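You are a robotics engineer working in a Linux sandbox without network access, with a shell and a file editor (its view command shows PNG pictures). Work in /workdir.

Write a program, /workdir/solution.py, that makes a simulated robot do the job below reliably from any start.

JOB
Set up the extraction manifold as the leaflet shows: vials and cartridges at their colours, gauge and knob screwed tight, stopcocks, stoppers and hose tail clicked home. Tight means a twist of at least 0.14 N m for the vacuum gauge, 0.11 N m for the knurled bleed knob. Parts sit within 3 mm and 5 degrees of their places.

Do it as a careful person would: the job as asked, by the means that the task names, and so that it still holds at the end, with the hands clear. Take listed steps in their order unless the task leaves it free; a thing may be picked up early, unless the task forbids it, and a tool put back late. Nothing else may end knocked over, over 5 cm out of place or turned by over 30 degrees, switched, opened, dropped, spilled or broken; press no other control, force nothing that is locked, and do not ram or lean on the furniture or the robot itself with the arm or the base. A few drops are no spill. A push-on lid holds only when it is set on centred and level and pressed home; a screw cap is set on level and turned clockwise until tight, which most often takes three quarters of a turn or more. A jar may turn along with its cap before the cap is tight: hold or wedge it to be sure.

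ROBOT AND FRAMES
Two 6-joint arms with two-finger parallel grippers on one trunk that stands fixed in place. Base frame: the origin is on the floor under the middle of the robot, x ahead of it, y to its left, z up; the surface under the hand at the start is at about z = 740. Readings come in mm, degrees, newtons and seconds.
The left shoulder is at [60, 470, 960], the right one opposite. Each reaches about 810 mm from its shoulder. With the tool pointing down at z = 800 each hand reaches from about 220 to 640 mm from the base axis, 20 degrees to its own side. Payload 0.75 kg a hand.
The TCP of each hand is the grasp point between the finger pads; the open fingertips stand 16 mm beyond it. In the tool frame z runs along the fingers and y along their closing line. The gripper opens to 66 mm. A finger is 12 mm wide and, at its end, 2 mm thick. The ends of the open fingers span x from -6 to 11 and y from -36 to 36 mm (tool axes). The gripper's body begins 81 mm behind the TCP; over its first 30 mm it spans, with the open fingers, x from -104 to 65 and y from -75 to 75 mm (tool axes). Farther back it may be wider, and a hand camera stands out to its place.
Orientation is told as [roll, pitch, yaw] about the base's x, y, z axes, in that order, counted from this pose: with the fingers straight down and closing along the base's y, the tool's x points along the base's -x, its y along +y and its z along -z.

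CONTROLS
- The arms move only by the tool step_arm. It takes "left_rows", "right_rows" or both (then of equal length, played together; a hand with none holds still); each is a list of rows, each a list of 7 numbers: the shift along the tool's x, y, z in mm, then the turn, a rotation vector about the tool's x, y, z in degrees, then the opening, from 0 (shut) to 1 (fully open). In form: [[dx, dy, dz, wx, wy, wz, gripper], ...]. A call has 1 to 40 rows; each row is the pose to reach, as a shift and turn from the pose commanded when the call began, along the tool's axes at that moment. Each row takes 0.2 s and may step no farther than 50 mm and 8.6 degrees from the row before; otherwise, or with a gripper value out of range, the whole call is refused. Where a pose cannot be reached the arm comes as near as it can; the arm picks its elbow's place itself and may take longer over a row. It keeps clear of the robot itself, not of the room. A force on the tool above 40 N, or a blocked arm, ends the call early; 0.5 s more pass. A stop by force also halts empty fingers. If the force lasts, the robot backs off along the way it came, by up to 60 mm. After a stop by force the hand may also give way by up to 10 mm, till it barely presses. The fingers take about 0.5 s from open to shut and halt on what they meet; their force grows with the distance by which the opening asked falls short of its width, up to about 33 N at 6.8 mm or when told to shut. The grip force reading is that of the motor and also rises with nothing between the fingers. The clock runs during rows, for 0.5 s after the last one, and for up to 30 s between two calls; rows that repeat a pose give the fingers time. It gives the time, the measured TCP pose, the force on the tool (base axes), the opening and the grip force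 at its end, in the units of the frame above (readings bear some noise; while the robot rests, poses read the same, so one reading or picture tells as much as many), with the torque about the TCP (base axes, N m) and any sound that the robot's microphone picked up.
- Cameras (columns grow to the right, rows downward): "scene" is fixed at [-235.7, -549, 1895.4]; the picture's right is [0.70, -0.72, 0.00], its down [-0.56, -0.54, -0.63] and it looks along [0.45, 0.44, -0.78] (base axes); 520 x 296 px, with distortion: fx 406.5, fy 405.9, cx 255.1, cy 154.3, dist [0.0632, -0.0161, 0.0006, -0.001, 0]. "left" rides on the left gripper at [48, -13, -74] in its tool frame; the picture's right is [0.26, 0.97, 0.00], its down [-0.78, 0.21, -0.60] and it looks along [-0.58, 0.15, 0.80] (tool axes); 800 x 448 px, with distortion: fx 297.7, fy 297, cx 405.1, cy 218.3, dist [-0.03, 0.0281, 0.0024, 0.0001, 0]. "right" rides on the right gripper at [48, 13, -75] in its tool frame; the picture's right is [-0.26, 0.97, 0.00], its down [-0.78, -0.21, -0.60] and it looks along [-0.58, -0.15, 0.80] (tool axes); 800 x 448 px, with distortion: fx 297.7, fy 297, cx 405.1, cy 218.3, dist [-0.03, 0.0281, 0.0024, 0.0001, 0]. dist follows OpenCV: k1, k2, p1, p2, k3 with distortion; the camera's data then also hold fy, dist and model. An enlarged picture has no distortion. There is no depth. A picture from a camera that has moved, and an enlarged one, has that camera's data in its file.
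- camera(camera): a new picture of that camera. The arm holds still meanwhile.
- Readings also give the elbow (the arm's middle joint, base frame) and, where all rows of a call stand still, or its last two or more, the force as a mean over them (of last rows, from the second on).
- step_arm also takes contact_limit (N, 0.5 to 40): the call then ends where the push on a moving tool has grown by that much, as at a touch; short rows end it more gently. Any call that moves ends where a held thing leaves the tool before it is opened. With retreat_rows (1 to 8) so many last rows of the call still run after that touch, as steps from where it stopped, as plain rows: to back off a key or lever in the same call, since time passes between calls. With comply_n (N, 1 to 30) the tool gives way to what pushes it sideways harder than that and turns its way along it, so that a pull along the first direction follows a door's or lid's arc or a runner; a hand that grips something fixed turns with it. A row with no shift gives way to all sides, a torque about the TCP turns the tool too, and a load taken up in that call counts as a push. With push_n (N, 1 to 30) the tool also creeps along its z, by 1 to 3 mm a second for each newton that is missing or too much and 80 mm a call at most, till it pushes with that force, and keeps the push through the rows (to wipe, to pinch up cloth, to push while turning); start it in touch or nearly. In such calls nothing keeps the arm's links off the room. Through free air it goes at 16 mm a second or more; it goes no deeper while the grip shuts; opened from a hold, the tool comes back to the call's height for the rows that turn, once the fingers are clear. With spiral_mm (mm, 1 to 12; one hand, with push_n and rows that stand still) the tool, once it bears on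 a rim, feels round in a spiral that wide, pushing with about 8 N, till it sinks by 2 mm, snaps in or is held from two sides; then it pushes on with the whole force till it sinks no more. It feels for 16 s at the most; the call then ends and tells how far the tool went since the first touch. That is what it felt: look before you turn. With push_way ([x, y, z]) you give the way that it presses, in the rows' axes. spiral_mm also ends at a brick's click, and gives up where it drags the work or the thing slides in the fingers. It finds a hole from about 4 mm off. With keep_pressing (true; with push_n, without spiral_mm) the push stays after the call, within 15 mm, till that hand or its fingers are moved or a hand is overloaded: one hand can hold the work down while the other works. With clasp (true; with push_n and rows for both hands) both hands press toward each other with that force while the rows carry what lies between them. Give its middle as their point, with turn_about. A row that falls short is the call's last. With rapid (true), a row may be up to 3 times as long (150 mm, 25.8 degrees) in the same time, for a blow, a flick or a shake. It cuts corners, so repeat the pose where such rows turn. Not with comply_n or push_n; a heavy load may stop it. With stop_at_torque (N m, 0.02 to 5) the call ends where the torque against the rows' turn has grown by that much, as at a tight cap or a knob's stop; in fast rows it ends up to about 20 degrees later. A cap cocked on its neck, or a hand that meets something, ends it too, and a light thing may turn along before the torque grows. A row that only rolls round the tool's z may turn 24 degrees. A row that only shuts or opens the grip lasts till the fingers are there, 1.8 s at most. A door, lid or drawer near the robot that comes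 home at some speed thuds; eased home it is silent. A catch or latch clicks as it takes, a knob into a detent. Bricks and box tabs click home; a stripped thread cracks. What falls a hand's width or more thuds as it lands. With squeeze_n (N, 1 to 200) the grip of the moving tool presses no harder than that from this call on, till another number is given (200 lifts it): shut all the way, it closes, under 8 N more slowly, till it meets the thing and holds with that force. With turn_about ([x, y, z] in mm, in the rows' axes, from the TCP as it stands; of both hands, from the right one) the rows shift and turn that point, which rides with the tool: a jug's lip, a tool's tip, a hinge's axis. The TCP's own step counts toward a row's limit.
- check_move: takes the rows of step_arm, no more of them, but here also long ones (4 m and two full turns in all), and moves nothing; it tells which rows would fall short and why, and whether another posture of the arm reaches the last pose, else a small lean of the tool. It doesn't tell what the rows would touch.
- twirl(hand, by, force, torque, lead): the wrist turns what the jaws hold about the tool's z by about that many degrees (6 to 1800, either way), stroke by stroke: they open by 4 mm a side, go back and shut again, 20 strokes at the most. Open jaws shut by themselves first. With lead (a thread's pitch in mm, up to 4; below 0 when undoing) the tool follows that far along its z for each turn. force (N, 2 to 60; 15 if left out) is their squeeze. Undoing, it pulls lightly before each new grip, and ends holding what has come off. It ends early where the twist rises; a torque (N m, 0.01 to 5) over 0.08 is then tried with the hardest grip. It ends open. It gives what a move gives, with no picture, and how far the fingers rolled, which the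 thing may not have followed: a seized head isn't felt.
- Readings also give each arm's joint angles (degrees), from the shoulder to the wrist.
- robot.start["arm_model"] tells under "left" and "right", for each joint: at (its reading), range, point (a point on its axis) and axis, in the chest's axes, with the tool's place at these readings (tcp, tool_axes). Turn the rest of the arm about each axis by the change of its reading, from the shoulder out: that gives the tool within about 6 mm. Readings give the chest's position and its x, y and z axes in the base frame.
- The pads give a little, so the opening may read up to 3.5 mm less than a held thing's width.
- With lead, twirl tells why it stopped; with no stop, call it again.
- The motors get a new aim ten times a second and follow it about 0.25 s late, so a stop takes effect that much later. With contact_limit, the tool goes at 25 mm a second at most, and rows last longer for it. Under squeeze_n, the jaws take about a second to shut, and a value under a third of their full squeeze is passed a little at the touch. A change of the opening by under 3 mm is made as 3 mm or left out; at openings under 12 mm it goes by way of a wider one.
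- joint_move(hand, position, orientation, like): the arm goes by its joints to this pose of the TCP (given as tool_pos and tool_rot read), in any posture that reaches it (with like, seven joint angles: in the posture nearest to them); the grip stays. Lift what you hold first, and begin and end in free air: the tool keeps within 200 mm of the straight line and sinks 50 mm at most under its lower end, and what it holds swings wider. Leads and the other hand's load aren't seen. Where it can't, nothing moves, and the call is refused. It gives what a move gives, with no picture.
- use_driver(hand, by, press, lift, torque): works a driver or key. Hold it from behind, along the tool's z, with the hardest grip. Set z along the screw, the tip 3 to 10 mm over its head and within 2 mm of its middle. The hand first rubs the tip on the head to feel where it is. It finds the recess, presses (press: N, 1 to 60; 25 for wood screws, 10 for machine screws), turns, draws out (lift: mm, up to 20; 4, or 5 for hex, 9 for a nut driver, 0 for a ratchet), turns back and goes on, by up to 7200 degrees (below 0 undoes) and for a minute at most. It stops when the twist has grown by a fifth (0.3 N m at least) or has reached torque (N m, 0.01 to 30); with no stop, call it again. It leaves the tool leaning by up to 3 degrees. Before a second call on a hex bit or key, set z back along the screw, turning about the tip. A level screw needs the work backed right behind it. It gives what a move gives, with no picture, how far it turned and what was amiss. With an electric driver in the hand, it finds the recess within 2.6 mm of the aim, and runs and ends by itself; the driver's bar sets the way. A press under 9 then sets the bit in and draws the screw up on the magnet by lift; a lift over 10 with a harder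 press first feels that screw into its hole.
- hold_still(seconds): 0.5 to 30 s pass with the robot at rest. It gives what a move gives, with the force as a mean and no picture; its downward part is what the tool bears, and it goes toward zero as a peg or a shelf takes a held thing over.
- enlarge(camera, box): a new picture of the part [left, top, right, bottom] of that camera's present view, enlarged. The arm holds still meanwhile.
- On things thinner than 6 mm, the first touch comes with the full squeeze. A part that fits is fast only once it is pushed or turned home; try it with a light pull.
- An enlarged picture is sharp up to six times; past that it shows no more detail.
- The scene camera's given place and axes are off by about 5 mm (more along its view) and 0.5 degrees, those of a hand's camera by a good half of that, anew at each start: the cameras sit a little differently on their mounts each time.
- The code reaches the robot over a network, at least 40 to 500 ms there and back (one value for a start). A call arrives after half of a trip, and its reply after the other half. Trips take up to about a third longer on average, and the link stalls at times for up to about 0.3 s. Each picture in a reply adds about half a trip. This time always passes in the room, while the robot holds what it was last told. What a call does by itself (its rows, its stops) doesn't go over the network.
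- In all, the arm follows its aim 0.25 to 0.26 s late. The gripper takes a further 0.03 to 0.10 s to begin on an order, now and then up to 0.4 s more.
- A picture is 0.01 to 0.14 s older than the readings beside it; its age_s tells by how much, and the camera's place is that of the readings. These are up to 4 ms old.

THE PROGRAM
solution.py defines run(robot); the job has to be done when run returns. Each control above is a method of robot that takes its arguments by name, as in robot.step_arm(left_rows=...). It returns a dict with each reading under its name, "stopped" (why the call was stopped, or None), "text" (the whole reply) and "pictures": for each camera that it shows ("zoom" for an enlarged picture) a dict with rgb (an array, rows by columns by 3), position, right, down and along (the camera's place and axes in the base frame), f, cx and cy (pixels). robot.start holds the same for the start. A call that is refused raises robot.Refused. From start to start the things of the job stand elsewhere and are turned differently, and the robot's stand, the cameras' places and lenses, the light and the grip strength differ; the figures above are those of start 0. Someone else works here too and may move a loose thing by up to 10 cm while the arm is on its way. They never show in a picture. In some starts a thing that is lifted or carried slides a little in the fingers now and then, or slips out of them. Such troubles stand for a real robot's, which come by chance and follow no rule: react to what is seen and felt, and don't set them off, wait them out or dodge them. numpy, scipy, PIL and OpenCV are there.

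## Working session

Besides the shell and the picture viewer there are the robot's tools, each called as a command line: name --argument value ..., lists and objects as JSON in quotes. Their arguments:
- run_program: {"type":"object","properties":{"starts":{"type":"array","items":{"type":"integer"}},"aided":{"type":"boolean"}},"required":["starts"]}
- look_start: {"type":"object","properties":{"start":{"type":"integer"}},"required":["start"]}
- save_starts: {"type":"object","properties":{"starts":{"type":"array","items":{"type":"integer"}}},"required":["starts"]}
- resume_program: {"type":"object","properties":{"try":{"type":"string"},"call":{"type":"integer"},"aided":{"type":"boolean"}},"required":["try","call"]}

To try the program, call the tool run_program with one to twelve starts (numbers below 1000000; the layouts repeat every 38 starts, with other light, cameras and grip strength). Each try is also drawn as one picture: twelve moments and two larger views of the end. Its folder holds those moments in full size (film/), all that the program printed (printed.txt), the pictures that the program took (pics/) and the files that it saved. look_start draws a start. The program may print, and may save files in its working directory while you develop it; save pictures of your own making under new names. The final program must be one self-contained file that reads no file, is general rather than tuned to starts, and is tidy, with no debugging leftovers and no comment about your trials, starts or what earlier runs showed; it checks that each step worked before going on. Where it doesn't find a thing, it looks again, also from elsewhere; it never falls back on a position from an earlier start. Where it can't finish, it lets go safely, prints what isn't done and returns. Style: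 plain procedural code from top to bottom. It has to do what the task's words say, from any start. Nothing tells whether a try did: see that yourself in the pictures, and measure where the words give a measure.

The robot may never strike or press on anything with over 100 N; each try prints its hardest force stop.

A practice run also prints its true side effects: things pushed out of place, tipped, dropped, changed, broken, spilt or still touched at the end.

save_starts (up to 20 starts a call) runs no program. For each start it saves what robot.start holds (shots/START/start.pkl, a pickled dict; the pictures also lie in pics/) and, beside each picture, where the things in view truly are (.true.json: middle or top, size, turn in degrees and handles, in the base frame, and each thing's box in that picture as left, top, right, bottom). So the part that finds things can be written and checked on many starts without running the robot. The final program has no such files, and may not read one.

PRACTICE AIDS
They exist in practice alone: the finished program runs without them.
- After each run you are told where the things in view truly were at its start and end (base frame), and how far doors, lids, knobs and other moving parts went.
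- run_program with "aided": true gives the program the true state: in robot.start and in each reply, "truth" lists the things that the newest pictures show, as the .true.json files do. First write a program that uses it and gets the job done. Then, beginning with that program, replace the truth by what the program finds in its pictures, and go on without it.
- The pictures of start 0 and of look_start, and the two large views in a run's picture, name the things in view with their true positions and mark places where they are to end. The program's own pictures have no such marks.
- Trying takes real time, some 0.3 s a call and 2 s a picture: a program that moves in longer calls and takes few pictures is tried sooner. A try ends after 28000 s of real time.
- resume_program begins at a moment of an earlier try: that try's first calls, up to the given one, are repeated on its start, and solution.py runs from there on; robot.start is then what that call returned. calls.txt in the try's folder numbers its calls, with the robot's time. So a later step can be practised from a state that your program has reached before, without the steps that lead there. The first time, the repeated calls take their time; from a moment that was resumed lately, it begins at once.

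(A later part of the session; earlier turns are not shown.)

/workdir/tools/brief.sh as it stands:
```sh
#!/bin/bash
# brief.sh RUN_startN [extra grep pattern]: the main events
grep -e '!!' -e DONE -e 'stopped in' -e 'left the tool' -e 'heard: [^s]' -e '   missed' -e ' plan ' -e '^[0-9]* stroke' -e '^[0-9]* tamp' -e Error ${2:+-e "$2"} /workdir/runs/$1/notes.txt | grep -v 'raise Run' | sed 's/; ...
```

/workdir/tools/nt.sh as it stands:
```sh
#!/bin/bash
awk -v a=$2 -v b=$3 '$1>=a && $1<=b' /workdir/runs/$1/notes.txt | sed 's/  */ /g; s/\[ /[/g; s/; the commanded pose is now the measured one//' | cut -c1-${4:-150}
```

run_program --starts '[0,8,3,14,7,21]'

```text
start 0: the program ran to its end; ended at 1300 s after 659 calls; force stops 0; side effects: none; picture: runs/023_start0/film.png
truly, at the start (base frame, mm): glass manifold chamber middle [436.0, 187.0, 797.0], turned 65.0 degrees; vial carrier middle [283.0, 522.0, 788.0], turned -91.0 degrees; manifold cover middle [618.0, 541.0, 772.0], turned -147.0 degrees; red collection vial middle [382.0, 501.0, 786.0], turned 145.0 degrees; red extraction cartridge middle [442.0, -133.0, 790.0], turned -95.0 degrees; yellow collection vial middle [409.0, 657.0, 786.0], turned 171.0 degrees; yellow extraction cartridge middle [667.0, -170.0, 782.0], turned 42.0 degrees; green collection vial middle [391.0, 412.0, 786.0], turned -88.0 degrees; green extraction cartridge middle [544.0, -97.0, 782.0], turned -31.0 degrees; blue collection vial middle [448.0, 540.0, 786.0], turned -27.0 degrees; blue extraction cartridge middle [535.0, -164.0, 782.0], turned -137.0 degrees; stopcock middle [382.0, -84.0, 769.0], turned -95.0 degrees; stopcock middle [378.0, -127.0, 769.0], turned -95.0 degrees; stopcock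 middle [375.0, -171.0, 769.0], turned -95.0 degrees; stopcock middle [556.0, -351.0, 745.0], turned -31.0 degrees; port stopper middle [326.0, -79.0, 763.0], turned -95.0 degrees
truly, at the end (base frame, mm): glass manifold chamber middle [436.0, 187.0, 797.0], turned 65.0 degrees; vial carrier middle [283.0, 522.0, 788.0], turned -91.0 degrees; manifold cover middle [412.0, 137.0, 863.0], turned 65.0 degrees; red collection vial middle [382.0, 501.0, 786.0], turned 145.0 degrees; red extraction cartridge middle [376.0, 61.0, 942.0], turned -50.0 degrees; yellow collection vial middle [409.0, 657.0, 786.0], turned 171.0 degrees; yellow extraction cartridge middle [667.0, -170.0, 782.0], turned 42.0 degrees; green collection vial middle [391.0, 412.0, 786.0], turned -88.0 degrees; green extraction cartridge middle [544.0, -97.0, 782.0], turned -31.0 degrees; blue collection vial middle [448.0, 540.0, 786.0], turned -27.0 degrees; blue extraction cartridge middle [535.0, -164.0, 782.0], turned -137.0 degrees; stopcock middle [380.0, 59.0, 890.0], turned 65.0 degrees; stopcock middle [399.0, 100.0, 890.0], turned 72.0 degrees; stopcock middle [433.0, 172.0, 890.0], turned 70.0 degrees; stopcock middle [451.0, 211.0, 890.0], turned 65.0 degrees; port stopper middle [324.0, -86.0, 763.0], turned -97.0 degrees
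RuntimeError: dev time limit

cpu 67 calls 659 MB 1085

start 8: the program ran to its end; ended at 1300 s after 731 calls; force stops 0; side effects: none; picture: runs/023_start8/film.png
truly, at the start (base frame, mm): glass manifold chamber middle [415.0, 192.0, 797.0], turned -54.0 degrees; vial carrier middle [282.0, 512.0, 788.0], turned -99.0 degrees; manifold cover middle [554.0, 517.0, 772.0], turned -67.0 degrees; red collection vial middle [376.0, 505.0, 786.0], turned -95.0 degrees; red extraction cartridge middle [619.0, -148.0, 782.0], turned -47.0 degrees; yellow collection vial middle [525.0, 706.0, 786.0], turned 165.0 degrees; yellow extraction cartridge middle [427.0, -326.0, 752.0], turned 173.0 degrees; green collection vial middle [391.0, 402.0, 786.0], turned -106.0 degrees; blue collection vial middle [409.0, 592.0, 786.0], turned -9.0 degrees; blue extraction cartridge middle [434.0, -193.0, 790.0], turned -92.0 degrees; stopcock middle [417.0, -30.0, 745.0], turned -130.0 degrees; stopcock middle [372.0, -147.0, 769.0], turned -92.0 degrees; stopcock middle [370.0, -191.0, 769.0], turned -92.0 degrees; stopcock middle [369.0, -235.0, 769.0], turned -92.0 degrees; port stopper middle [329.0, -42.0, 746.0], turned -151.0 degrees; vacuum gauge middle [241.0, -275.0, 760.0], turned 100.0 degrees
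truly, at the end (base frame, mm): glass manifold chamber middle [415.0, 192.0, 797.0], turned -54.0 degrees; vial carrier middle [282.0, 512.0, 788.0], turned -99.0 degrees; manifold cover middle [383.0, 237.0, 863.0], turned -54.0 degrees; red collection vial middle [376.0, 505.0, 786.0], turned -95.0 degrees; red extraction cartridge middle [333.0, 304.0, 942.0], turned -109.0 degrees; yellow collection vial middle [525.0, 706.0, 786.0], turned 165.0 degrees; yellow extraction cartridge middle [360.0, 269.0, 943.0], turned 123.0 degrees; green collection vial middle [391.0, 402.0, 786.0], turned -106.0 degrees; green extraction cartridge middle [406.0, 204.0, 941.0], turned 32.0 degrees; blue collection vial middle [409.0, 592.0, 786.0], turned -9.0 degrees; blue extraction cartridge middle [433.0, -237.0, 790.0], turned 112.0 degrees; stopcock middle [330.0, 302.0, 890.0], turned -55.0 degrees; stopcock middle [356.0, 267.0, 891.0], turned -65.0 degrees; stopcock middle [403.0, 202.0, 890.0], turned -53.0 degrees; port stopper middle [329.0, -42.0, 746.0], turned -151.0 degrees; port stopper middle [316.0, -145.0, 763.0], turned -92.0 degrees
RuntimeError: dev time limit

cpu 80 calls 731 MB 193

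start 3: the program ran to its end; ended at 1301 s after 615 calls; force stops 0; side effects: none; picture: runs/023_start3/film.png
truly, at the start (base frame, mm): glass manifold chamber middle [492.0, 68.0, 797.0], turned -90.0 degrees; vial carrier middle [264.0, 417.0, 788.0], turned -91.0 degrees; manifold cover middle [642.0, 477.0, 772.0], turned -173.0 degrees; red collection vial middle [402.0, 388.0, 786.0], turned -64.0 degrees; red extraction cartridge middle [693.0, -208.0, 782.0], turned 168.0 degrees; yellow collection vial middle [499.0, 579.0, 786.0], turned -174.0 degrees; yellow extraction cartridge middle [505.0, -321.0, 790.0], turned -90.0 degrees; green collection vial middle [314.0, 215.0, 786.0], turned -116.0 degrees; green extraction cartridge middle [369.0, -40.0, 782.0], turned 47.0 degrees; blue collection vial middle [369.0, 464.0, 786.0], turned -93.0 degrees; blue extraction cartridge middle [610.0, -245.0, 782.0], turned -176.0 degrees; stopcock middle [406.0, -123.0, 745.0], turned 179.0 degrees; stopcock middle [441.0, -233.0, 769.0], turned -90.0 degrees; stopcock middle [441.0, -277.0, 769.0], turned -90.0 degrees; stopcock middle [428.0, -414.0, 745.0], turned -10.0 degrees; port stopper middle [385.0, -189.0, 763.0], turned -90.0 degrees
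truly, at the end (base frame, mm): glass manifold chamber middle [492.0, 68.0, 797.0], turned -90.0 degrees; vial carrier middle [264.0, 417.0, 788.0], turned -91.0 degrees; manifold cover middle [492.0, 122.0, 863.0], turned -90.0 degrees; red collection vial middle [402.0, 388.0, 786.0], turned -64.0 degrees; red extraction cartridge middle [693.0, -208.0, 782.0], turned 168.0 degrees; yellow collection vial middle [499.0, 579.0, 786.0], turned -174.0 degrees; yellow extraction cartridge middle [505.0, -321.0, 790.0], turned -90.0 degrees; green collection vial middle [314.0, 215.0, 786.0], turned -116.0 degrees; green extraction cartridge middle [369.0, -40.0, 782.0], turned 47.0 degrees; blue collection vial middle [369.0, 464.0, 786.0], turned -93.0 degrees; blue extraction cartridge middle [610.0, -245.0, 782.0], turned -176.0 degrees; stopcock middle [488.0, 82.0, 890.0], turned -94.0 degrees; stopcock middle [488.0, 38.0, 890.0], turned -92.0 degrees; stopcock middle [488.0, 162.0, 890.0], turned -93.0 degrees; port stopper middle [385.0, -189.0, 763.0], turned -90.0 degrees; port stopper middle [385.0, -233.0, 763.0], turned -90.0 degrees
RuntimeError: dev time limit

cpu 71 calls 615 MB 1070

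start 14: the program ran to its end; ended at 792 s after 364 calls; force stops 0; side effects: none; picture: runs/023_start14/film.png
truly, at the start (base frame, mm): glass manifold chamber middle [334.0, 300.0, 797.0], turned -125.0 degrees; vial carrier middle [251.0, 618.0, 788.0], turned -97.0 degrees; manifold cover middle [470.0, 610.0, 772.0], turned -90.0 degrees; red collection vial middle [349.0, 568.0, 786.0], turned -88.0 degrees; red extraction cartridge middle [544.0, 107.0, 782.0], turned -92.0 degrees; yellow collection vial middle [354.0, 783.0, 786.0], turned 20.0 degrees; yellow extraction cartridge middle [513.0, -148.0, 782.0], turned -156.0 degrees; green collection vial middle [362.0, 509.0, 786.0], turned -92.0 degrees; green extraction cartridge middle [423.0, -2.0, 790.0], turned -89.0 degrees; blue collection vial middle [359.0, 629.0, 786.0], turned 60.0 degrees; blue extraction cartridge middle [425.0, -90.0, 790.0], turned -89.0 degrees; stopcock middle [290.0, 75.0, 745.0], turned -129.0 degrees; stopcock middle [360.0, -48.0, 769.0], turned -89.0 degrees; stopcock middle [361.0, -91.0, 769.0], turned -89.0 degrees; stopcock middle [362.0, -135.0, 769.0], turned -89.0 degrees; port stopper middle [303.0, -5.0, 763.0], turned -89.0 degrees
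truly, at the end (base frame, mm): glass manifold chamber middle [334.0, 300.0, 797.0], turned -125.0 degrees; vial carrier middle [251.0, 618.0, 788.0], turned -97.0 degrees; manifold cover middle [364.0, 343.0, 863.0], turned -125.0 degrees; red collection vial middle [349.0, 568.0, 786.0], turned -88.0 degrees; red extraction cartridge middle [412.0, 412.0, 942.0], turned 145.0 degrees; yellow collection vial middle [354.0, 783.0, 786.0], turned 20.0 degrees; yellow extraction cartridge middle [387.0, 376.0, 943.0], turned 176.0 degrees; green collection vial middle [362.0, 509.0, 786.0], turned -92.0 degrees; green extraction cartridge middle [341.0, 311.0, 942.0], turned 12.0 degrees; blue collection vial middle [359.0, 629.0, 786.0], turned 60.0 degrees; blue extraction cartridge middle [315.0, 275.0, 942.0], turned 34.0 degrees; stopcock middle [312.0, 277.0, 890.0], turned -123.0 degrees; stopcock middle [384.0, 378.0, 891.0], turned -128.0 degrees; stopcock middle [409.0, 414.0, 890.0], turned -125.0 degrees; stopcock middle [337.0, 313.0, 890.0], turned -122.0 degrees; port stopper middle [303.0, -5.0, 763.0], turned -89.0 degrees
cpu 37 calls 364 MB 450

start 7: the program ran to its end; ended at 691 s after 260 calls; force stops 0; side effects: none; picture: runs/023_start7/film.png
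truly, at the start (base frame, mm): glass manifold chamber middle [466.0, 190.0, 797.0], turned 81.0 degrees; vial carrier middle [277.0, 497.0, 788.0], turned -94.0 degrees; manifold cover middle [598.0, 540.0, 772.0], turned -175.0 degrees; red collection vial middle [331.0, 306.0, 786.0], turned 161.0 degrees; red extraction cartridge middle [596.0, -146.0, 782.0], turned -31.0 degrees; yellow collection vial middle [383.0, 694.0, 786.0], turned -167.0 degrees; yellow extraction cartridge middle [505.0, -221.0, 790.0], turned -90.0 degrees; green collection vial middle [480.0, 438.0, 786.0], turned 24.0 degrees; green extraction cartridge middle [536.0, 2.0, 752.0], turned -6.0 degrees; blue collection vial middle [391.0, 642.0, 786.0], turned -112.0 degrees; blue extraction cartridge middle [573.0, -215.0, 782.0], turned 83.0 degrees; stopcock middle [419.0, -48.0, 745.0], turned 92.0 degrees; stopcock middle [441.0, -133.0, 769.0], turned -90.0 degrees; stopcock middle [441.0, -177.0, 769.0], turned -90.0 degrees; stopcock middle [559.0, -289.0, 745.0], turned 14.0 degrees; port stopper middle [387.0, -27.0, 746.0], turned 10.0 degrees
truly, at the end (base frame, mm): glass manifold chamber middle [463.0, 191.0, 797.0], turned 83.0 degrees; vial carrier middle [277.0, 497.0, 788.0], turned -94.0 degrees; manifold cover middle [598.0, 540.0, 772.0], turned -175.0 degrees; red collection vial middle [331.0, 306.0, 786.0], turned 161.0 degrees; red extraction cartridge middle [596.0, -146.0, 782.0], turned -31.0 degrees; yellow collection vial middle [383.0, 694.0, 786.0], turned -167.0 degrees; yellow extraction cartridge middle [505.0, -221.0, 790.0], turned -90.0 degrees; green collection vial middle [480.0, 438.0, 786.0], turned 24.0 degrees; green extraction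 cartridge middle [536.0, 2.0, 752.0], turned -6.0 degrees; blue collection vial middle [391.0, 642.0, 786.0], turned -112.0 degrees; blue extraction cartridge middle [573.0, -215.0, 782.0], turned 83.0 degrees; stopcock middle [441.0, -133.0, 769.0], turned -90.0 degrees; stopcock middle [441.0, -177.0, 769.0], turned -90.0 degrees; stopcock middle [559.0, -289.0, 745.0], turned 14.0 degrees; vacuum gauge middle [451.0, 320.0, 799.0], turned 162.0 degrees; knurled bleed knob middle [508.0, 294.0, 792.0], turned 83.0 degrees
cpu 12 calls 260 MB 303

start 21: the program ran to its end; ended at 1206 s after 612 calls; force stops 0; side effects: none; picture: runs/023_start21/film.png
truly, at the start (base frame, mm): glass manifold chamber middle [552.0, 135.0, 797.0], turned -80.0 degrees; vial carrier middle [340.0, 420.0, 788.0], turned -94.0 degrees; manifold cover middle [736.0, 495.0, 772.0], turned 141.0 degrees; red collection vial middle [565.0, 407.0, 786.0], turned -102.0 degrees; red extraction cartridge middle [578.0, -81.0, 782.0], turned -41.0 degrees; yellow collection vial middle [556.0, 533.0, 786.0], turned -119.0 degrees; yellow extraction cartridge middle [630.0, -149.0, 782.0], turned -79.0 degrees; green collection vial middle [433.0, 303.0, 786.0], turned 59.0 degrees; green extraction cartridge middle [519.0, -78.0, 782.0], turned 95.0 degrees; blue collection vial middle [480.0, 462.0, 786.0], turned -147.0 degrees; blue extraction cartridge middle [555.0, -227.0, 790.0], turned -90.0 degrees; stopcock middle [491.0, -139.0, 769.0], turned -90.0 degrees; stopcock middle [491.0, -183.0, 769.0], turned -90.0 degrees; stopcock middle [491.0, -227.0, 769.0], turned -90.0 degrees; stopcock middle [469.0, -337.0, 745.0], turned 100.0 degrees;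 port stopper middle [425.0, -33.0, 746.0], turned 94.0 degrees
truly, at the end (base frame, mm): glass manifold chamber middle [547.0, 133.0, 797.0], turned -81.0 degrees; vial carrier middle [340.0, 420.0, 788.0], turned -94.0 degrees; manifold cover middle [736.0, 495.0, 772.0], turned 141.0 degrees; red collection vial middle [565.0, 407.0, 786.0], turned -102.0 degrees; yellow collection vial middle [556.0, 533.0, 786.0], turned -119.0 degrees; yellow extraction cartridge middle [630.0, -149.0, 782.0], turned -79.0 degrees; green collection vial middle [433.0, 303.0, 786.0], turned 59.0 degrees; blue collection vial middle [480.0, 462.0, 786.0], turned -147.0 degrees; blue extraction cartridge middle [555.0, -227.0, 790.0], turned -90.0 degrees; stopcock middle [491.0, -139.0, 769.0], turned -90.0 degrees; stopcock middle [491.0, -183.0, 769.0], turned -90.0 degrees; stopcock middle [491.0, -227.0, 769.0], turned -90.0 degrees; stopcock middle [469.0, -337.0, 745.0], turned 100.0 degrees; port stopper middle [425.0, -33.0, 746.0], turned 94.0 degrees; port stopper middle [435.0, -183.0, 763.0], turned -90.0 degrees; vacuum gauge middle [594.0, 13.0, 803.0], turned 162.0 degrees
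cpu 28 calls 612 MB 136
```

```bash
cd /workdir; for n in 0 8 3 14 7 21; do echo "== $n"; tools/brief.sh 023_start$n; done; grep -A3 EXP runs/023_start0/notes.txt | cut -c1-170
```

```text
== 0
 10 plan cover left tilt 10 h50.75 total 1.68 ; 30 !! the cover is not where it was; 47 plan cover left tilt 10 h50.75 total 1.70 ; -> 101
 116 plan stopcock right tilt 40 h34.50 total 8.05 ; missed 8.72 8.70 8.70; -> 210
 222 plan stopcock right tilt 40 h34.50 total 7.07 ; missed 10.19; -> 294
 302 plan stopcock right tilt 0 h25.10 total 8.17 ('plugged', ([386., -81., 751.])); missed 11.28 11.36; 378 plan stopcock left tilt 30 h34.50 total 4.45 ; -> 437
 452 plan stopcock right tilt -40 h34.50 total 13.37 ('plugged', ([ 383., -125., 751.])); missed 16.23 7.03 6.70 6.50 7.88 7.87 7.97 15.23 7.58 7.59 7.39 7.36; 710 !! the stopcock does not go into its place; missed 7.48 7.17 6.82 6.72 6.21 5.74 11.47; 893 plan stopcock right tilt 90 h34.50 total 23.19 ('lying', ([346., -16., 746.])); 918 !! the fingers missed the stopcock; 938 plan stopcock right tilt -90 h34.50 total 22.68 ('lying', ([325., -13., 746.])); 966 !! the stopcock sits badly in the fingers; 999 plan stopcock right tilt 70 h34.50 total 20.14 ('lying', ([268., 58., 746.])); 1055 plan stopcock left tilt 70 h34.50 total 10.03 ; missed 6.70; 1127 !! the stopcock does not sit in its place; 1145 plan stopcock left tilt 10 h34.50 total 3.04 ; 1161 >> 584 heard: pop; -> 1184
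 1198 >> 607 heard: pop; 1218 >> 618 heard: pop; 1224 plan red cartridge right tilt 20 h25 total 2.44 ; missed 11.14; 1282 >> 650 heard: pop; -> 1292
 1292 plan yellow cartridge right tilt 40 h41.67 total 5.51 ; RuntimeError: dev time limit;
== 8
 9 plan cover left tilt 0 h50.75 total 1.63 ; 32 >> 15 the held thing left the tool; 32 !! the left arm was stopped on its way: the held thing left the tool; 43 plan cover left tilt 0 h50.75 total 1.63 ; -> 85
 100 plan stopcock right tilt 50 h34.50 total 6.75 ; -> 148
 156 plan stopcock right tilt 10 h29.80 total 6.62 ('plugged', ([ 311., -102., 750.])); 200 plan stopcock left tilt 30 h29.80 total 3.15 ; -> 243
 257 plan stopcock left tilt 40 h34.50 total 5.57 ; -> 304
 316 plan stopcock left tilt 70 h34.50 total 13.67 (None, ([326., 304., 871.])); missed 6.09; 369 plan stopcock left tilt 0 h29.80 total 2.80 ; -> 416
 416 plan blue cartridge right tilt 60 h58.33 total 4.18 ; 446 !! the cover is not where it was; missed 8.17; 498 plan blue cartridge right tilt 60 h58.33 total 4.17 ; 525 !! the cover is not where it was; 560 plan blue cartridge right tilt 60 h58.33 total 4.17 ; 583 !! the cover is not where it was; 623 plan blue cartridge right tilt 60 h58.33 total 4.16 ; 644 !! the cover is not where it was; 690 plan blue cartridge right tilt 60 h58.33 total 4.17 ; 710 !! the cover is not where it was; 749 plan blue cartridge right tilt 60 h58.33 total 4.21 ; 771 !! the cover is not where it was; 807 plan blue cartridge right tilt 60 h58.33 total 4.15 ; 831 !! the cover is not where it was; 831 !!!! GIVEN UP the cover is not where it was; 857 plan green cartridge left tilt 40 h41.67 total 4.18 ; missed 10.06; 912 !! the green cartridge does not sit in its place; 924 plan green cartridge left tilt 0 h33.33 total 1.60 ; 954 >> 529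 heard: pop; -> 963
 975 plan yellow cartridge right tilt -40 h50 total 8.25 ('plugged', ([ 309., -103., 749.])); 1015 plan yellow cartridge left tilt 30 h33.33 total 2.55 ; 1054 >> 583 heard: pop; 1064 !! the yellow cartridge does not sit in its place; 1074 plan yellow cartridge left tilt 10 h33.33 total 1.69 ; -> 1109
 1109 plan red cartridge right tilt 30 h33.33 total 6.13 ('plugged', ([ 311., -102., 747.])); missed 9.22 9.30 9.34; 1194 plan red cartridge left tilt 30 h33.33 total 2.72 ; 1235 >> 689 heard: pop; 1245 !! the red cartridge does not sit in its place; 1257 plan red cartridge left tilt 10 h33.33 total 2.31 ; -> 1294
 RuntimeError: dev time limit;
== 3
 9 plan cover left tilt 10 h50.75 total 1.73 ; -> 55
 69 plan stopcock right tilt 40 h34.50 total 5.68 ; missed 7.97 7.78 7.55; -> 149
 161 plan stopcock right tilt 40 h34.50 total 6.86 ; missed 7.39; -> 212
 219 plan stopcock right tilt -90 h34.50 total 44.62 ('lying', ([345., 16., 746.])); 244 !! the stopcock slipped out; 308 >> 161 heard: thud; 538 plan stopcock right tilt 60 h29.80 total 16.58 (None, ([483., 161., 872.])); 583 plan stopcock left tilt 0 h25.10 total 2.54 ; -> 628
 795 !! no stopcock is to be found;** RuntimeError: dev time limit;
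== 14
 10 plan cover left tilt 0 h50.75 total 1.65 ; -> 60
 74 plan stopcock left tilt 30 h34.50 total 3.91 ; -> 144
 155 plan stopcock left tilt 20 h29.80 total 3.13 ; -> 209
 223 plan stopcock left tilt 40 h34.50 total 5.26 ; -> 284
 295 plan stopcock left tilt -90 h34.50 total 16.69 ('lying', ([301., 93., 746.])); 352 plan stopcock left tilt 70 h34.50 total 8.31 ; -> 410
 410 plan red cartridge left tilt 20 h25 total 2.15 ; -> 461
 461 plan yellow cartridge right tilt 10 h33.33 total 5.03 ('plugged', ([363., -7., 748.])); missed 8.97; 539 plan yellow cartridge left tilt 10 h33.33 total 2.22 ; 589 >> 262 heard: pop; -> 597
 597 plan green cartridge left tilt 20 h25 total 2.50 ; missed 11.14 11.15; -> 680
 680 plan blue cartridge left tilt 40 h41.67 total 3.37 ; missed 9.89 11.51; 765 !! the blue cartridge does not sit in its place; -> 782

== 7
 11 plan knob left tilt 40 h20 total 4.58 ; missed 4.54; 71 stroke knob left 8.09 105 -20; -> 387
 387 plan gauge right tilt 10 h23.40 total 5.30 ('upright', ([271., 42., 740.])); 437 plan gauge left tilt 10 h23.40 total 2.20 ; 503 stroke gauge left 4.63 285 0; -> 678

== 21
 9 plan gauge right tilt 50 h33 total 6.84 ; missed 6.57 6.54 6.37; 98 stroke gauge left inf 30 -150; 98 !! no way to turn the gauge; 116 plan gauge right tilt -50 h33 total 10.25 ; 146 !! the chamber is not where it was; 192 plan gauge right tilt 50 h33 total 7.56 ; 216 >> 107 the held thing left the tool; 216 !! the right hand was stopped: the held thing left the tool; 236 plan gauge right tilt 50 h33 total 7.62 ; 268 !! the chamber is not where it was; 296 plan gauge right tilt 50 h33 total 7.37 ; 320 !! the chamber is not where it was; 349 plan gauge right tilt 50 h33 total 7.46 ; missed 8.09 8.03 7.48; 441 stroke gauge left inf 30 -150; 441 !! no way to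 turn the gauge; 453 stroke gauge left inf 30 -150; 453 !! no way to turn the gauge; 453 !!!! GIVEN UP no way to turn the gauge; 453 plan knob right tilt 30 h20 total 5.32 ; 470 >> 241 the held thing left the tool; 470 !! the right hand was stopped: the held thing left the tool; 485 plan knob right tilt 30 h20 total 5.39 ; missed 7.97 5.60 5.41 4.26 6.55 5.10 7.36 6.97 6.79 6.79; 670 stroke knob right 16.18 45 40; -> 1198

1198 EXP twist 10.00 10.10 [-0.22, -0.24, -0.02] [-9.5, 8.4, -0.2] snappop
1200 EXP twist 20.00 19.89 [-0.25, -0.2, -0.03] [-10.1, 8.7, -0.3] snappop
1203    >> 609 step_arm heard: snap
1205   plate cover 0.96 218 [-1.16  0.2  -0.74  0.31  0.18  0.27] sd [0.15 0.15 0.24 0.06]
1205   handle -5.00 0.64 0.42
--
1205 EXP
1205   off stopcock [ 0.41 -0.3   0.3  -0.4  -0.45 17.35]
1209   handle 0.00 0.62 0.29
1209   refit stopcock 0.83 0.83 122 [-0.34  0.08  0.19] [-0.5   0.17  1.55] [ -0.    -0.01   1.   870.55]
--
1218 EXP twist -10.00 -9.60 [0.06, 0.08, 0.02] [3.8, -2.9, 8.3] snappopsnappop
1220 EXP twist -20.00 -19.91 [-0.13, -0.31, 0.0] [-10.9, 7.4, 0.8] snappopsnappop
1222    >> 620 step_arm heard: snap
1224   plate cover 0.97 354 [ 0.2   0.84  0.33 -0.18  0.02 -0.2 ] sd [0.09 0.09 0.15 0.03]
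1224   handle 0.00 0.62 0.28
--
1224 EXP
1224   off stopcock [-0.25 -0.45  0.57 -0.63 -0.38  0.96]
1224   off red cartridge [-156.8  -145.45 -150.52   -1.01   -1.08  -59.82]
1224 plan red cartridge right tilt 20 height 25.00 grip 0.70 take 1.59 total 2.44 direct 2.44 False
```

```bash
cd /workdir; for n in 7 21; do echo == $n; grep -e 'resistance' -e '^[0-9]* stroke' -e '   stroke' runs/023_start$n/notes.txt | awk '/resistance/{printf "%s:%s/%s/%s ", $1, t, s, $3; next} /  stroke/{t=int($3); s=$5; next} {print ""; print}'; done
```

```text
== 7

71 stroke knob left 8.09 105.00 -20 False
107:0/-0.32/0.04 120:105/-0.16/0.01 134:210/-0.35/-0.05 146:315/-0.06/0.01 159:420/0.07/0.03 173:525/-0.02/0.04 186:630/-0.04/-0.00 198:735/0.07/0.02 213:840/-0.26/-0.02 225:945/-0.05/-0.09 237:1050/-0.15/-0.06 252:1155/0.06/-0.02 264:1260/-0.02/0.00 276:1365/-0.06/0.05 291:1470/-0.14/-0.01 303:1575/0.01/0.04 316:1680/-0.08/0.02 330:1785/0.11/0.02 343:1890/0.07/0.03 355:1995/-0.03/0.02 370:2100/0.61/0.25 379:2205/0.37/0.26 
503 stroke gauge left 4.63 285.00 0 False
559:0/0.31/0.01 585:285/0.34/0.05 613:570/-0.17/0.04 638:855/0.84/0.07 648:1140/0.51/0.09 660:1180/1.54/0.29 671:1220/1.92/0.42 == 21

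98 stroke gauge left inf 30.00 -150 False

441 stroke gauge left inf 30.00 -150 False

453 stroke gauge left inf 30.00 -150 False

670 stroke knob right 16.18 45.00 40 False
696:0/-0.59/-0.15 705:45/-0.44/-0.00 717:90/-0.36/0.05 726:135/-0.56/0.06 736:180/-0.37/-0.04 747:225/-0.48/0.06 756:270/-0.30/0.04 766:315/-0.33/0.02 777:360/-0.39/0.00 786:405/-0.55/0.01 796:450/-0.51/-0.04 807:495/-0.35/0.05 817:540/-0.31/0.01 826:585/-0.27/0.04 838:630/-0.33/-0.01 847:675/-0.34/0.06 856:720/-0.69/0.00 868:765/-0.40/-0.03 877:810/-0.47/-0.35 886:855/-0.48/0.03 898:900/0.11/-0.03 907:945/-0.65/0.01 917:990/-0.71/-0.00 928:1035/-0.45/-0.01 938:1080/-0.43/0.03 947:1125/-0.00/0.03 958:1170/-0.30/-0.14 968:1215/-0.16/0.02 977:1260/-0.49/0.03 989:1305/-0.27/0.02 998:1350/-0.12/0.01 1007:1395/-0.04/0.05 1019:1440/-0.20/0.06 1028:1485/-0.55/0.04 1038:1530/-0.51/-0.01 1049:1575/-0.48/0.01 1058:1620/-0.34/0.03 1068:1665/-0.06/0.03 1079:1710/-0.58/0.02 1089:1755/-0.06/0.01 1098:1800/-0.61/0.02 1109:1845/-0.11/0.03 1119:1890/-0.50/0.03 1128:1935/-0.59/0.09 1140:1980/0.10/0.00 1150:2025/-0.46/0.06 1159:2070/-0.59/0.05 1171:2115/-0.26/-0.14 1181:2160/0.12/0.19 1190:2205/0.28/0.25 
```

```bash
cd /workdir; tools/nt.sh 023_start14 539 800 140 | grep -v -e '  turn' -e ' closed'
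```

```text
539 refit yellow cartridge 0.89 0.89 218 [1.11 -0.62 -0.5 ] [0.71 -0.58 2.02] [0.02 0.01 1. 747.82]
539 off yellow cartridge [321.62 207.05 -148.68 1.2 -0.89 53.56]
539 plan yellow cartridge left tilt 10 height 33.33 grip 0.63 take 1.30 total 2.22 direct 2.22 False
551 refit yellow cartridge 0.96 0.96 223 [-2.33 1.07 -0.13] [-0.58 0.65 -0.01] [0.01 0. 1. 747.69]
557 arrive [-1.84 -0.38 0.54]
559 arrive [-0.46 2.37 -2.75]
561 arrive [0.76 0.31 -1. ]
568 grip yellow cartridge 0 0.89 110 [-0.37 0.68 0.08] [-0.92 0.07 0.84]
568 turn 0.86
573 grip yellow cartridge 0 0.86 110 [0.03 0.13 0.04] [-0.06 0.03 0.22]
573 plate cover 0.97 272 [-1.71 1.36 0.32 0.17 -0.11 0.39] sd [0.13 0.07 0.17 0.05]
578 arrive [-0.7 -0.51 -0.02]
580 arrive [-0.88 -0.22 -0.31]
582 arrive [1.35 -0. 0.78]
584 arrive [-0.83 0.2 -0.21]
586 sink 0 [-0.09 0.26 9.31] [1.2, -1.6, 14.9] 20.50
588 sink 0 [0.7 0.71 8.57] [0.9, 0.5, 9.9] 20.50
589 >> 262 step_arm heard: pop
589 sink 5 [-1.68 0.98 3.51] [0.5, 1.0, 1.7] 20.50
591 sink 0 [0.56 1.07 0.52] [1.9, -0.5, 7.8] 20.50
597 refit yellow cartridge 0.90 0.90 218 [0.64 1.5 -0.01] [0.48 -0.04 -0.27] [0. 0.01 1. 897.85]
597 off yellow cartridge [-1.6 -0.34 -0.01 0.33 0.48 119.28]
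597 DONE yellow cartridge
597 off green cartridge [213.74 254.7 -149.48 -1.29 -0.56 109.41]
597 plan green cartridge left tilt 20 height 25.00 grip 0.70 take 1.61 total 2.50 direct 2.50 False
604 refit green cartridge 0.94 0.94 211 [-0.93 4.9 -0.61] [0.25 -1.12 0.47] [0.01 -0.01 1. 747.92]
610 arrive [-0.63 -0.38 2.52]
612 arrive [-0.83 -0.12 -0.42]
618 grip green cartridge 0 0.88 119 [-0.27 0.08 0.03] [0.34 0.1 1.1 ]
618 turn 0.68
624 grip green cartridge 0 0.72 111 [0.18 -0.01 -1.4 ] [0.23 -2.01 0.22]
624 plate cover 0.94 230 [0.59 -1.14 -0.43 0.06 -0.27 0.11] sd [0.16 0.08 0.16 0.06]
630 arrive [-1.03 -1.02 0.43]
632 arrive [0.38 -0.26 -0.34]
634 sink 0 [0.03 -0.6 11.15] [-2.5, 1.2, 13.8] 20.50
636 sink 5 [0.15 -0.54 11.15] [-4.5, 3.1, 11.7] 20.50
637 sink 10 [0.19 -0.4 11.14] [-2.2, 0.6, 16.3] 20.50
637 missed 11.14 [-0.38 0.26]
645 arrive [0.82 -0.35 -0.66]
647 arrive [0.09 -0.14 1.05]
648 sink 0 [0.64 -0.77 11.15] [-2.2, -2.2, 17.7] 20.50
650 sink 5 [0.6 -0.69 11.16] [-4.5, 3.1, 11.5] 20.50
652 sink 10 [0.6 -0.65 11.15] [-4.0, 2.4, 16.3] 20.50
652 missed 11.15 [-0.59 -1.36]
660 arrive [-0.53 -0.59 0.23]
661 arrive [0.8 -0.24 -0.04]
663 sink 0 [0.88 -1.02 11.06] [0.8, -3.4, 15.9] 20.50
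665 sink 5 [0.26 0.97 6.67] [0.4, 3.0, 0.8] 20.50
667 sink 0 [0.61 0.68 4.38] [0.3, -0.4, 4.2] 20.50
669 sink 0 [0.95 0.93 1.36] [2.2, -2.4, 11.2] 20.50
670 sink 0 [1.16 0.97 1.35] [1.9, -1.1, 11.6] 20.50
672 sink 5 [1.21 0.94 1.35] [-0.9, -1.7, 15.2] 20.50
674 sink 10 [1.45 0.9 1.32] [0.9, 1.0, 21.6] 20.50
680 refit green cartridge 0.90 0.90 207 [1.64 1.7 -0.16] [-0.04 -0.92 -1.81] [0.01 0. 1. 897.46]
680 off green cartridge [-2.33 0.36 -0.15 -1.22 -0.27 -150.91]
680 DONE green cartridge
680 off blue cartridge [234.45 309.07 -153.1 0.93 -1.02 127.33]
680 plan blue cartridge left tilt 40 height 41.67 grip 0.82 take 1.85 total 3.37 direct 3.37 False
689 refit blue cartridge 0.94 0.94 193 [-5.16 -3.55 0.42] [0.49 1.43 1.09] [-0.01 -0. 1. 746.76]
695 arrive [-0.37 0.84 -1.68]
697 arrive [-0.52 -2.27 2.15]
699 arrive [0.34 1.06 -1.58]
705 grip blue cartridge 0 0.69 140 [1.24 0.42 -4.2 ] [-0.54 -0.07 0.29]
705 turn 0.79
713 grip blue cartridge 0 0.75 131 [0.26 0.22 -0.27] [0.33 0.17 0.71]
713 plate cover 0.95 224 [0.3 -1.29 -0.69 -0.26 -0.38 -0.03] sd [0.18 0.08 0.14 0.04]
719 arrive [-0.37 -0.84 -0.45]
721 arrive [0.1 -0.52 -0.27]
723 sink 0 [1.42 -0.34 10.1 ] [-1.9, -1.4, 11.7] 19.20
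724 sink 5 [1.44 0.09 9.98] [-4.0, 6.1, 8.9] 19.20
726 sink 10 [1.46 0.03 9.89] [0.1, -1.4, 19.7] 19.20
726 missed 9.89 [-0.1 0.52]
734 arrive [0.21 -0.73 0.42]
736 arrive [-0.59 -0.05 1.15]
737 sink 0 [1.68 -1.04 11.6 ] [-3.0, 1.7, 11.3] 19.20
739 sink 5 [1.73 -0.9 11.6 ] [0.4, -0.3, 11.7] 19.20
741 sink 10 [1.75 -0.71 11.51] [-2.1, 2.9, 14.8] 19.20
741 missed 11.51 [0.09 -1.45]
748 arrive [-0.89 -0.05 -1.03]
750 arrive [0.41 -0.09 -0.39]
752 sink 0 [0.73 0.73 6.95] [0.1, -0.5, 4.5] 19.20
754 sink 0 [0.47 0.97 4.17] [0.9, -1.5, 4.8] 19.20
755 sink 0 [1.19 1.48 1.74] [0.3, -2.3, 10.0] 19.20
757 sink 5 [1.29 1.51 1.72] [0.2, 0.7, 14.4] 19.20
759 sink 10 [1.32 1.65 1.61] [-3.8, 6.7, 16.9] 19.20
765 refit blue cartridge 0.87 0.87 191 [1.69 2.93 -0.31] [-1.1 -0.56 1.94] [0.01 -0.01 1. 897.38]
765 off blue cartridge [-3.37 -0.3 -0.27 -1.28 0.61 -102.72]
765 plate cover 0.89 150 [-0.25 0.04 -0.43 0.02 0.13 -0.1 ] sd [0.44 0.14 0.28 0.09]
765 off blue cartridge [-3.28 -0.17 0.34 -1.18 0.5 -102.62]
765 !! the blue cartridge does not sit in its place
772 plate cover 0.96 194 [0.63 1.86 1.1 0.09 0.35 -0.17] sd [0.22 0.32 0.39 0.07]
782 inspect blue cartridge [317. 273. 940.] [(None, 0.81), ('lying', 0.17), ('lying', 0.17)]
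782 seen blue cartridge None 0.81 [315. 272. 942.] 1
782 off blue cartridge [-0.34 0.06 2.12 0.15 0.81 -114.37]
782 DONE blue cartridge
```

```bash
cd /workdir; for n in 0 8 3 14; do echo == $n; grep -B1 'DONE stopcock' runs/023_start$n/notes.txt | grep -v -e DONE -e '--' | cut -c1-120;  done; tools/nt.sh 023_start0 116 300 140 | grep -v -e '  turn' -e arrive
```

```text
== 0
210   off stopcock [-0.21 -0.2   0.33 -0.38  0.42 -1.96]
294   off stopcock [-0.66  0.13  0.07  0.62 -1.36  1.98]
437   off stopcock [ 1.17 -2.05  0.05  0.64  0.2  -3.08]
1184   off stopcock [-0.32  0.48  0.04 -0.57 -0.87  3.1 ]
== 8
148   off stopcock [-0.05 -0.24  0.18 -0.84 -0.09 -0.57]
243   off stopcock [ 0.22 -0.03  0.45 -0.3  -0.1   0.31]
304   off stopcock [-0.55 -0.5   0.34 -0.76  0.57  1.1 ]
416   off stopcock [ 0.18  0.44  0.23 -0.49 -0.34 -0.23]
== 3
149   off stopcock [-0.89 -0.36  0.27 -0.79 -0.93 -0.63]
212   off stopcock [-0.16 -0.12  0.42 -0.99 -1.08 -1.49]
628   off stopcock [ 0.32  0.66  0.33 -0.46 -0.15 -2.26]
== 14
144   off stopcock [ 0.31 -1.77  0.17 -0.37  0.86 -2.87]
209   off stopcock [-0.31 -0.16  0.16 -0.81  0.28  1.52]
284   off stopcock [-0.37 -0.31  0.27 -0.97  0.8   1.25]
410   off stopcock [ 1.    0.07  0.13 -0.11  0.23 -1.93]
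116 handle -5.00 1.40 0.51
116 inspect stopcock [386. -81. 769.] [('plugged', 0.93), ('plugged', 0.91), ('lying', 0.22)]
116 seen stopcock plugged 0.93 [386. -81. 770.] 0
116 off stopcock [-127.35 -69.69 -120.69 -0.01 -0.38 -157.2 ]
116 plan stopcock right tilt 40 height 34.50 grip 1.37 take 5.43 total 8.05 direct 8.05 False
127 handle -5.00 0.64 0.22
127 refit stopcock 0.83 0.83 181 [-0.75 0.84 0.09] [-0.46 0.51 -2.62] [-0.01 -0.01 1. 750.91]
134 closed 11.40 of 11.90 11.30
135 closed 10.90 of 11.90 32.70
139 handle 0.00 0.66 0.32
139 grip stopcock 0 0.61 186 [1.27 0.1 -1.43] [-5.45 -1.34 -5.46]
139 turn 0.65
148 handle 0.00 0.70 0.37
148 grip stopcock 0 0.73 190 [0.06 -1.21 -0.14] [4.34 0.93 4.48]
148 plate cover 0.80 478 [-0.95 2.33 0.21 -0.51 0.01 0.09] sd [0.11 0.07 0.09 0.03]
155 sink 0 [0.24 1.08 8.74] [-3.7, -5.9, 4.4] 10.90
156 sink 5 [0.16 0.96 8.72] [-7.6, -8.0, 7.6] 10.90
158 sink 10 [0.23 0.86 8.72] [-0.7, -1.8, 13.6] 10.90
158 missed 8.72 [-0.46 0.17]
169 sink 0 [-0.21 0.45 8.65] [4.1, 1.7, 6.7] 10.90
170 sink 5 [-0.13 0.41 8.7 ] [-13.8, -16.7, 5.7] 10.90
172 sink 10 [-0.01 0.46 8.7 ] [-10.0, -12.4, 13.9] 10.90
172 missed 8.70 [0.36 -0.95]
182 sink 0 [0.44 0.79 8.57] [11.7, 9.6, 10.7] 10.90
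184 sink 5 [0.32 0.72 8.73] [-12.6, -13.7, 5.0] 10.90
186 sink 10 [0.37 0.69 8.7 ] [-11.3, -13.0, 11.6] 10.90
186 missed 8.70 [-0.39 1.63]
198 sink 0 [0.47 0.3 4.87] [1.0, 1.0, 3.4] 10.90
199 sink 0 [0.54 0.14 3.76] [3.6, 4.5, 4.0] 10.90
201 sink 0 [0.55 0.54 1.9 ] [12.4, 11.4, 7.9] 10.90
203 press 14 [0.19 0.02 -0.09] [3.6, 3.7, 20.9] 10.90
204 >> 97 step_arm heard: snap
204 press 19 [0.57 -0.28 -1.3 ] [-0.2, -1.7, 26.7] 10.90
210 handle 0.00 0.70 0.30
210 refit stopcock 0.81 0.81 182 [0.1 -0.27 0.33] [-0.38 0.42 -1.93] [-0.01 -0.01 1. 871.74]
210 off stopcock [-0.21 -0.2 0.33 -0.38 0.42 -1.96]
210 DONE stopcock
222 handle 0.00 1.40 0.38
222 inspect stopcock [383. -125. 769.] [('plugged', 0.95), ('plugged', 0.93), ('plugged', 0.21)]
222 seen stopcock plugged 0.95 [383. -125. 771.] 0
222 off stopcock [-211.57 -86.53 -120.9 -0.03 0.1 -160. ]
222 plan stopcock right tilt 40 height 34.50 grip 2.86 take 4.98 total 7.07 direct 7.07 False
232 handle 0.00 0.70 0.39
232 refit stopcock 0.78 0.78 191 [-0.26 1.28 -0.05] [-0.08 0.36 1.46] [-0. 0. 1. 751.7]
239 closed 10.90 of 11.90 13.70
241 closed 10.40 of 11.90 28.80
244 handle 0.00 0.70 0.52
244 grip stopcock 0 0.68 208 [2.12 -1.49 -3.16] [1.64 1.21 0.98]
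244 turn 1.33
253 handle 0.00 0.70 0.52
253 grip stopcock 0 0.68 205 [0.18 0.11 -0.27] [-0.86 0.22 -0.35]
253 plate cover 0.96 429 [0.33 0.56 -0.21 0.17 0.01 0.19] sd [0.13 0.04 0.1 0.03]
264 sink 0 [0.1 2.6 10.25] [9.7, 12.9, 9.6] 10.20
265 sink 5 [0.05 1.51 10.31] [-6.4, -6.7, 7.3] 10.20
267 sink 10 [0.12 1.03 10.19] [5.4, 6.2, 16.6] 10.20
267 missed 10.19 [-0.12 0.45]
279 sink 0 [1.31 0.27 3.88] [-0.3, -0.9, 2.7] 10.20
281 sink 0 [1.44 0.41 3.58] [3.2, 3.4, 5.9] 10.20
282 sink 0 [1.6 1.23 3.42] [8.9, 9.4, 9.4] 10.20
284 sink 5 [1.84 1.54 3.45] [-1.6, -3.1, 9.1] 10.20
286 sink 10 [1.91 1.31 3.35] [0.4, -0.4, 15.6] 10.20
287 press 14 [0.52 0.56 -0.3 ] [4.1, 4.9, 21.7] 10.20
289 >> 139 step_arm heard: snap
289 press 19 [0.59 0.37 -1.7 ] [4.7, 4.2, 25.5] 10.20
294 handle 0.00 0.70 0.80
294 refit stopcock 0.70 0.70 192 [-0.39 -0.55 0.07] [0.63 -1.36 2.21] [0.02 0.01 1. 871.1 ]
294 off stopcock [-0.66 0.13 0.07 0.62 -1.36 1.98]
294 DONE stopcock
```

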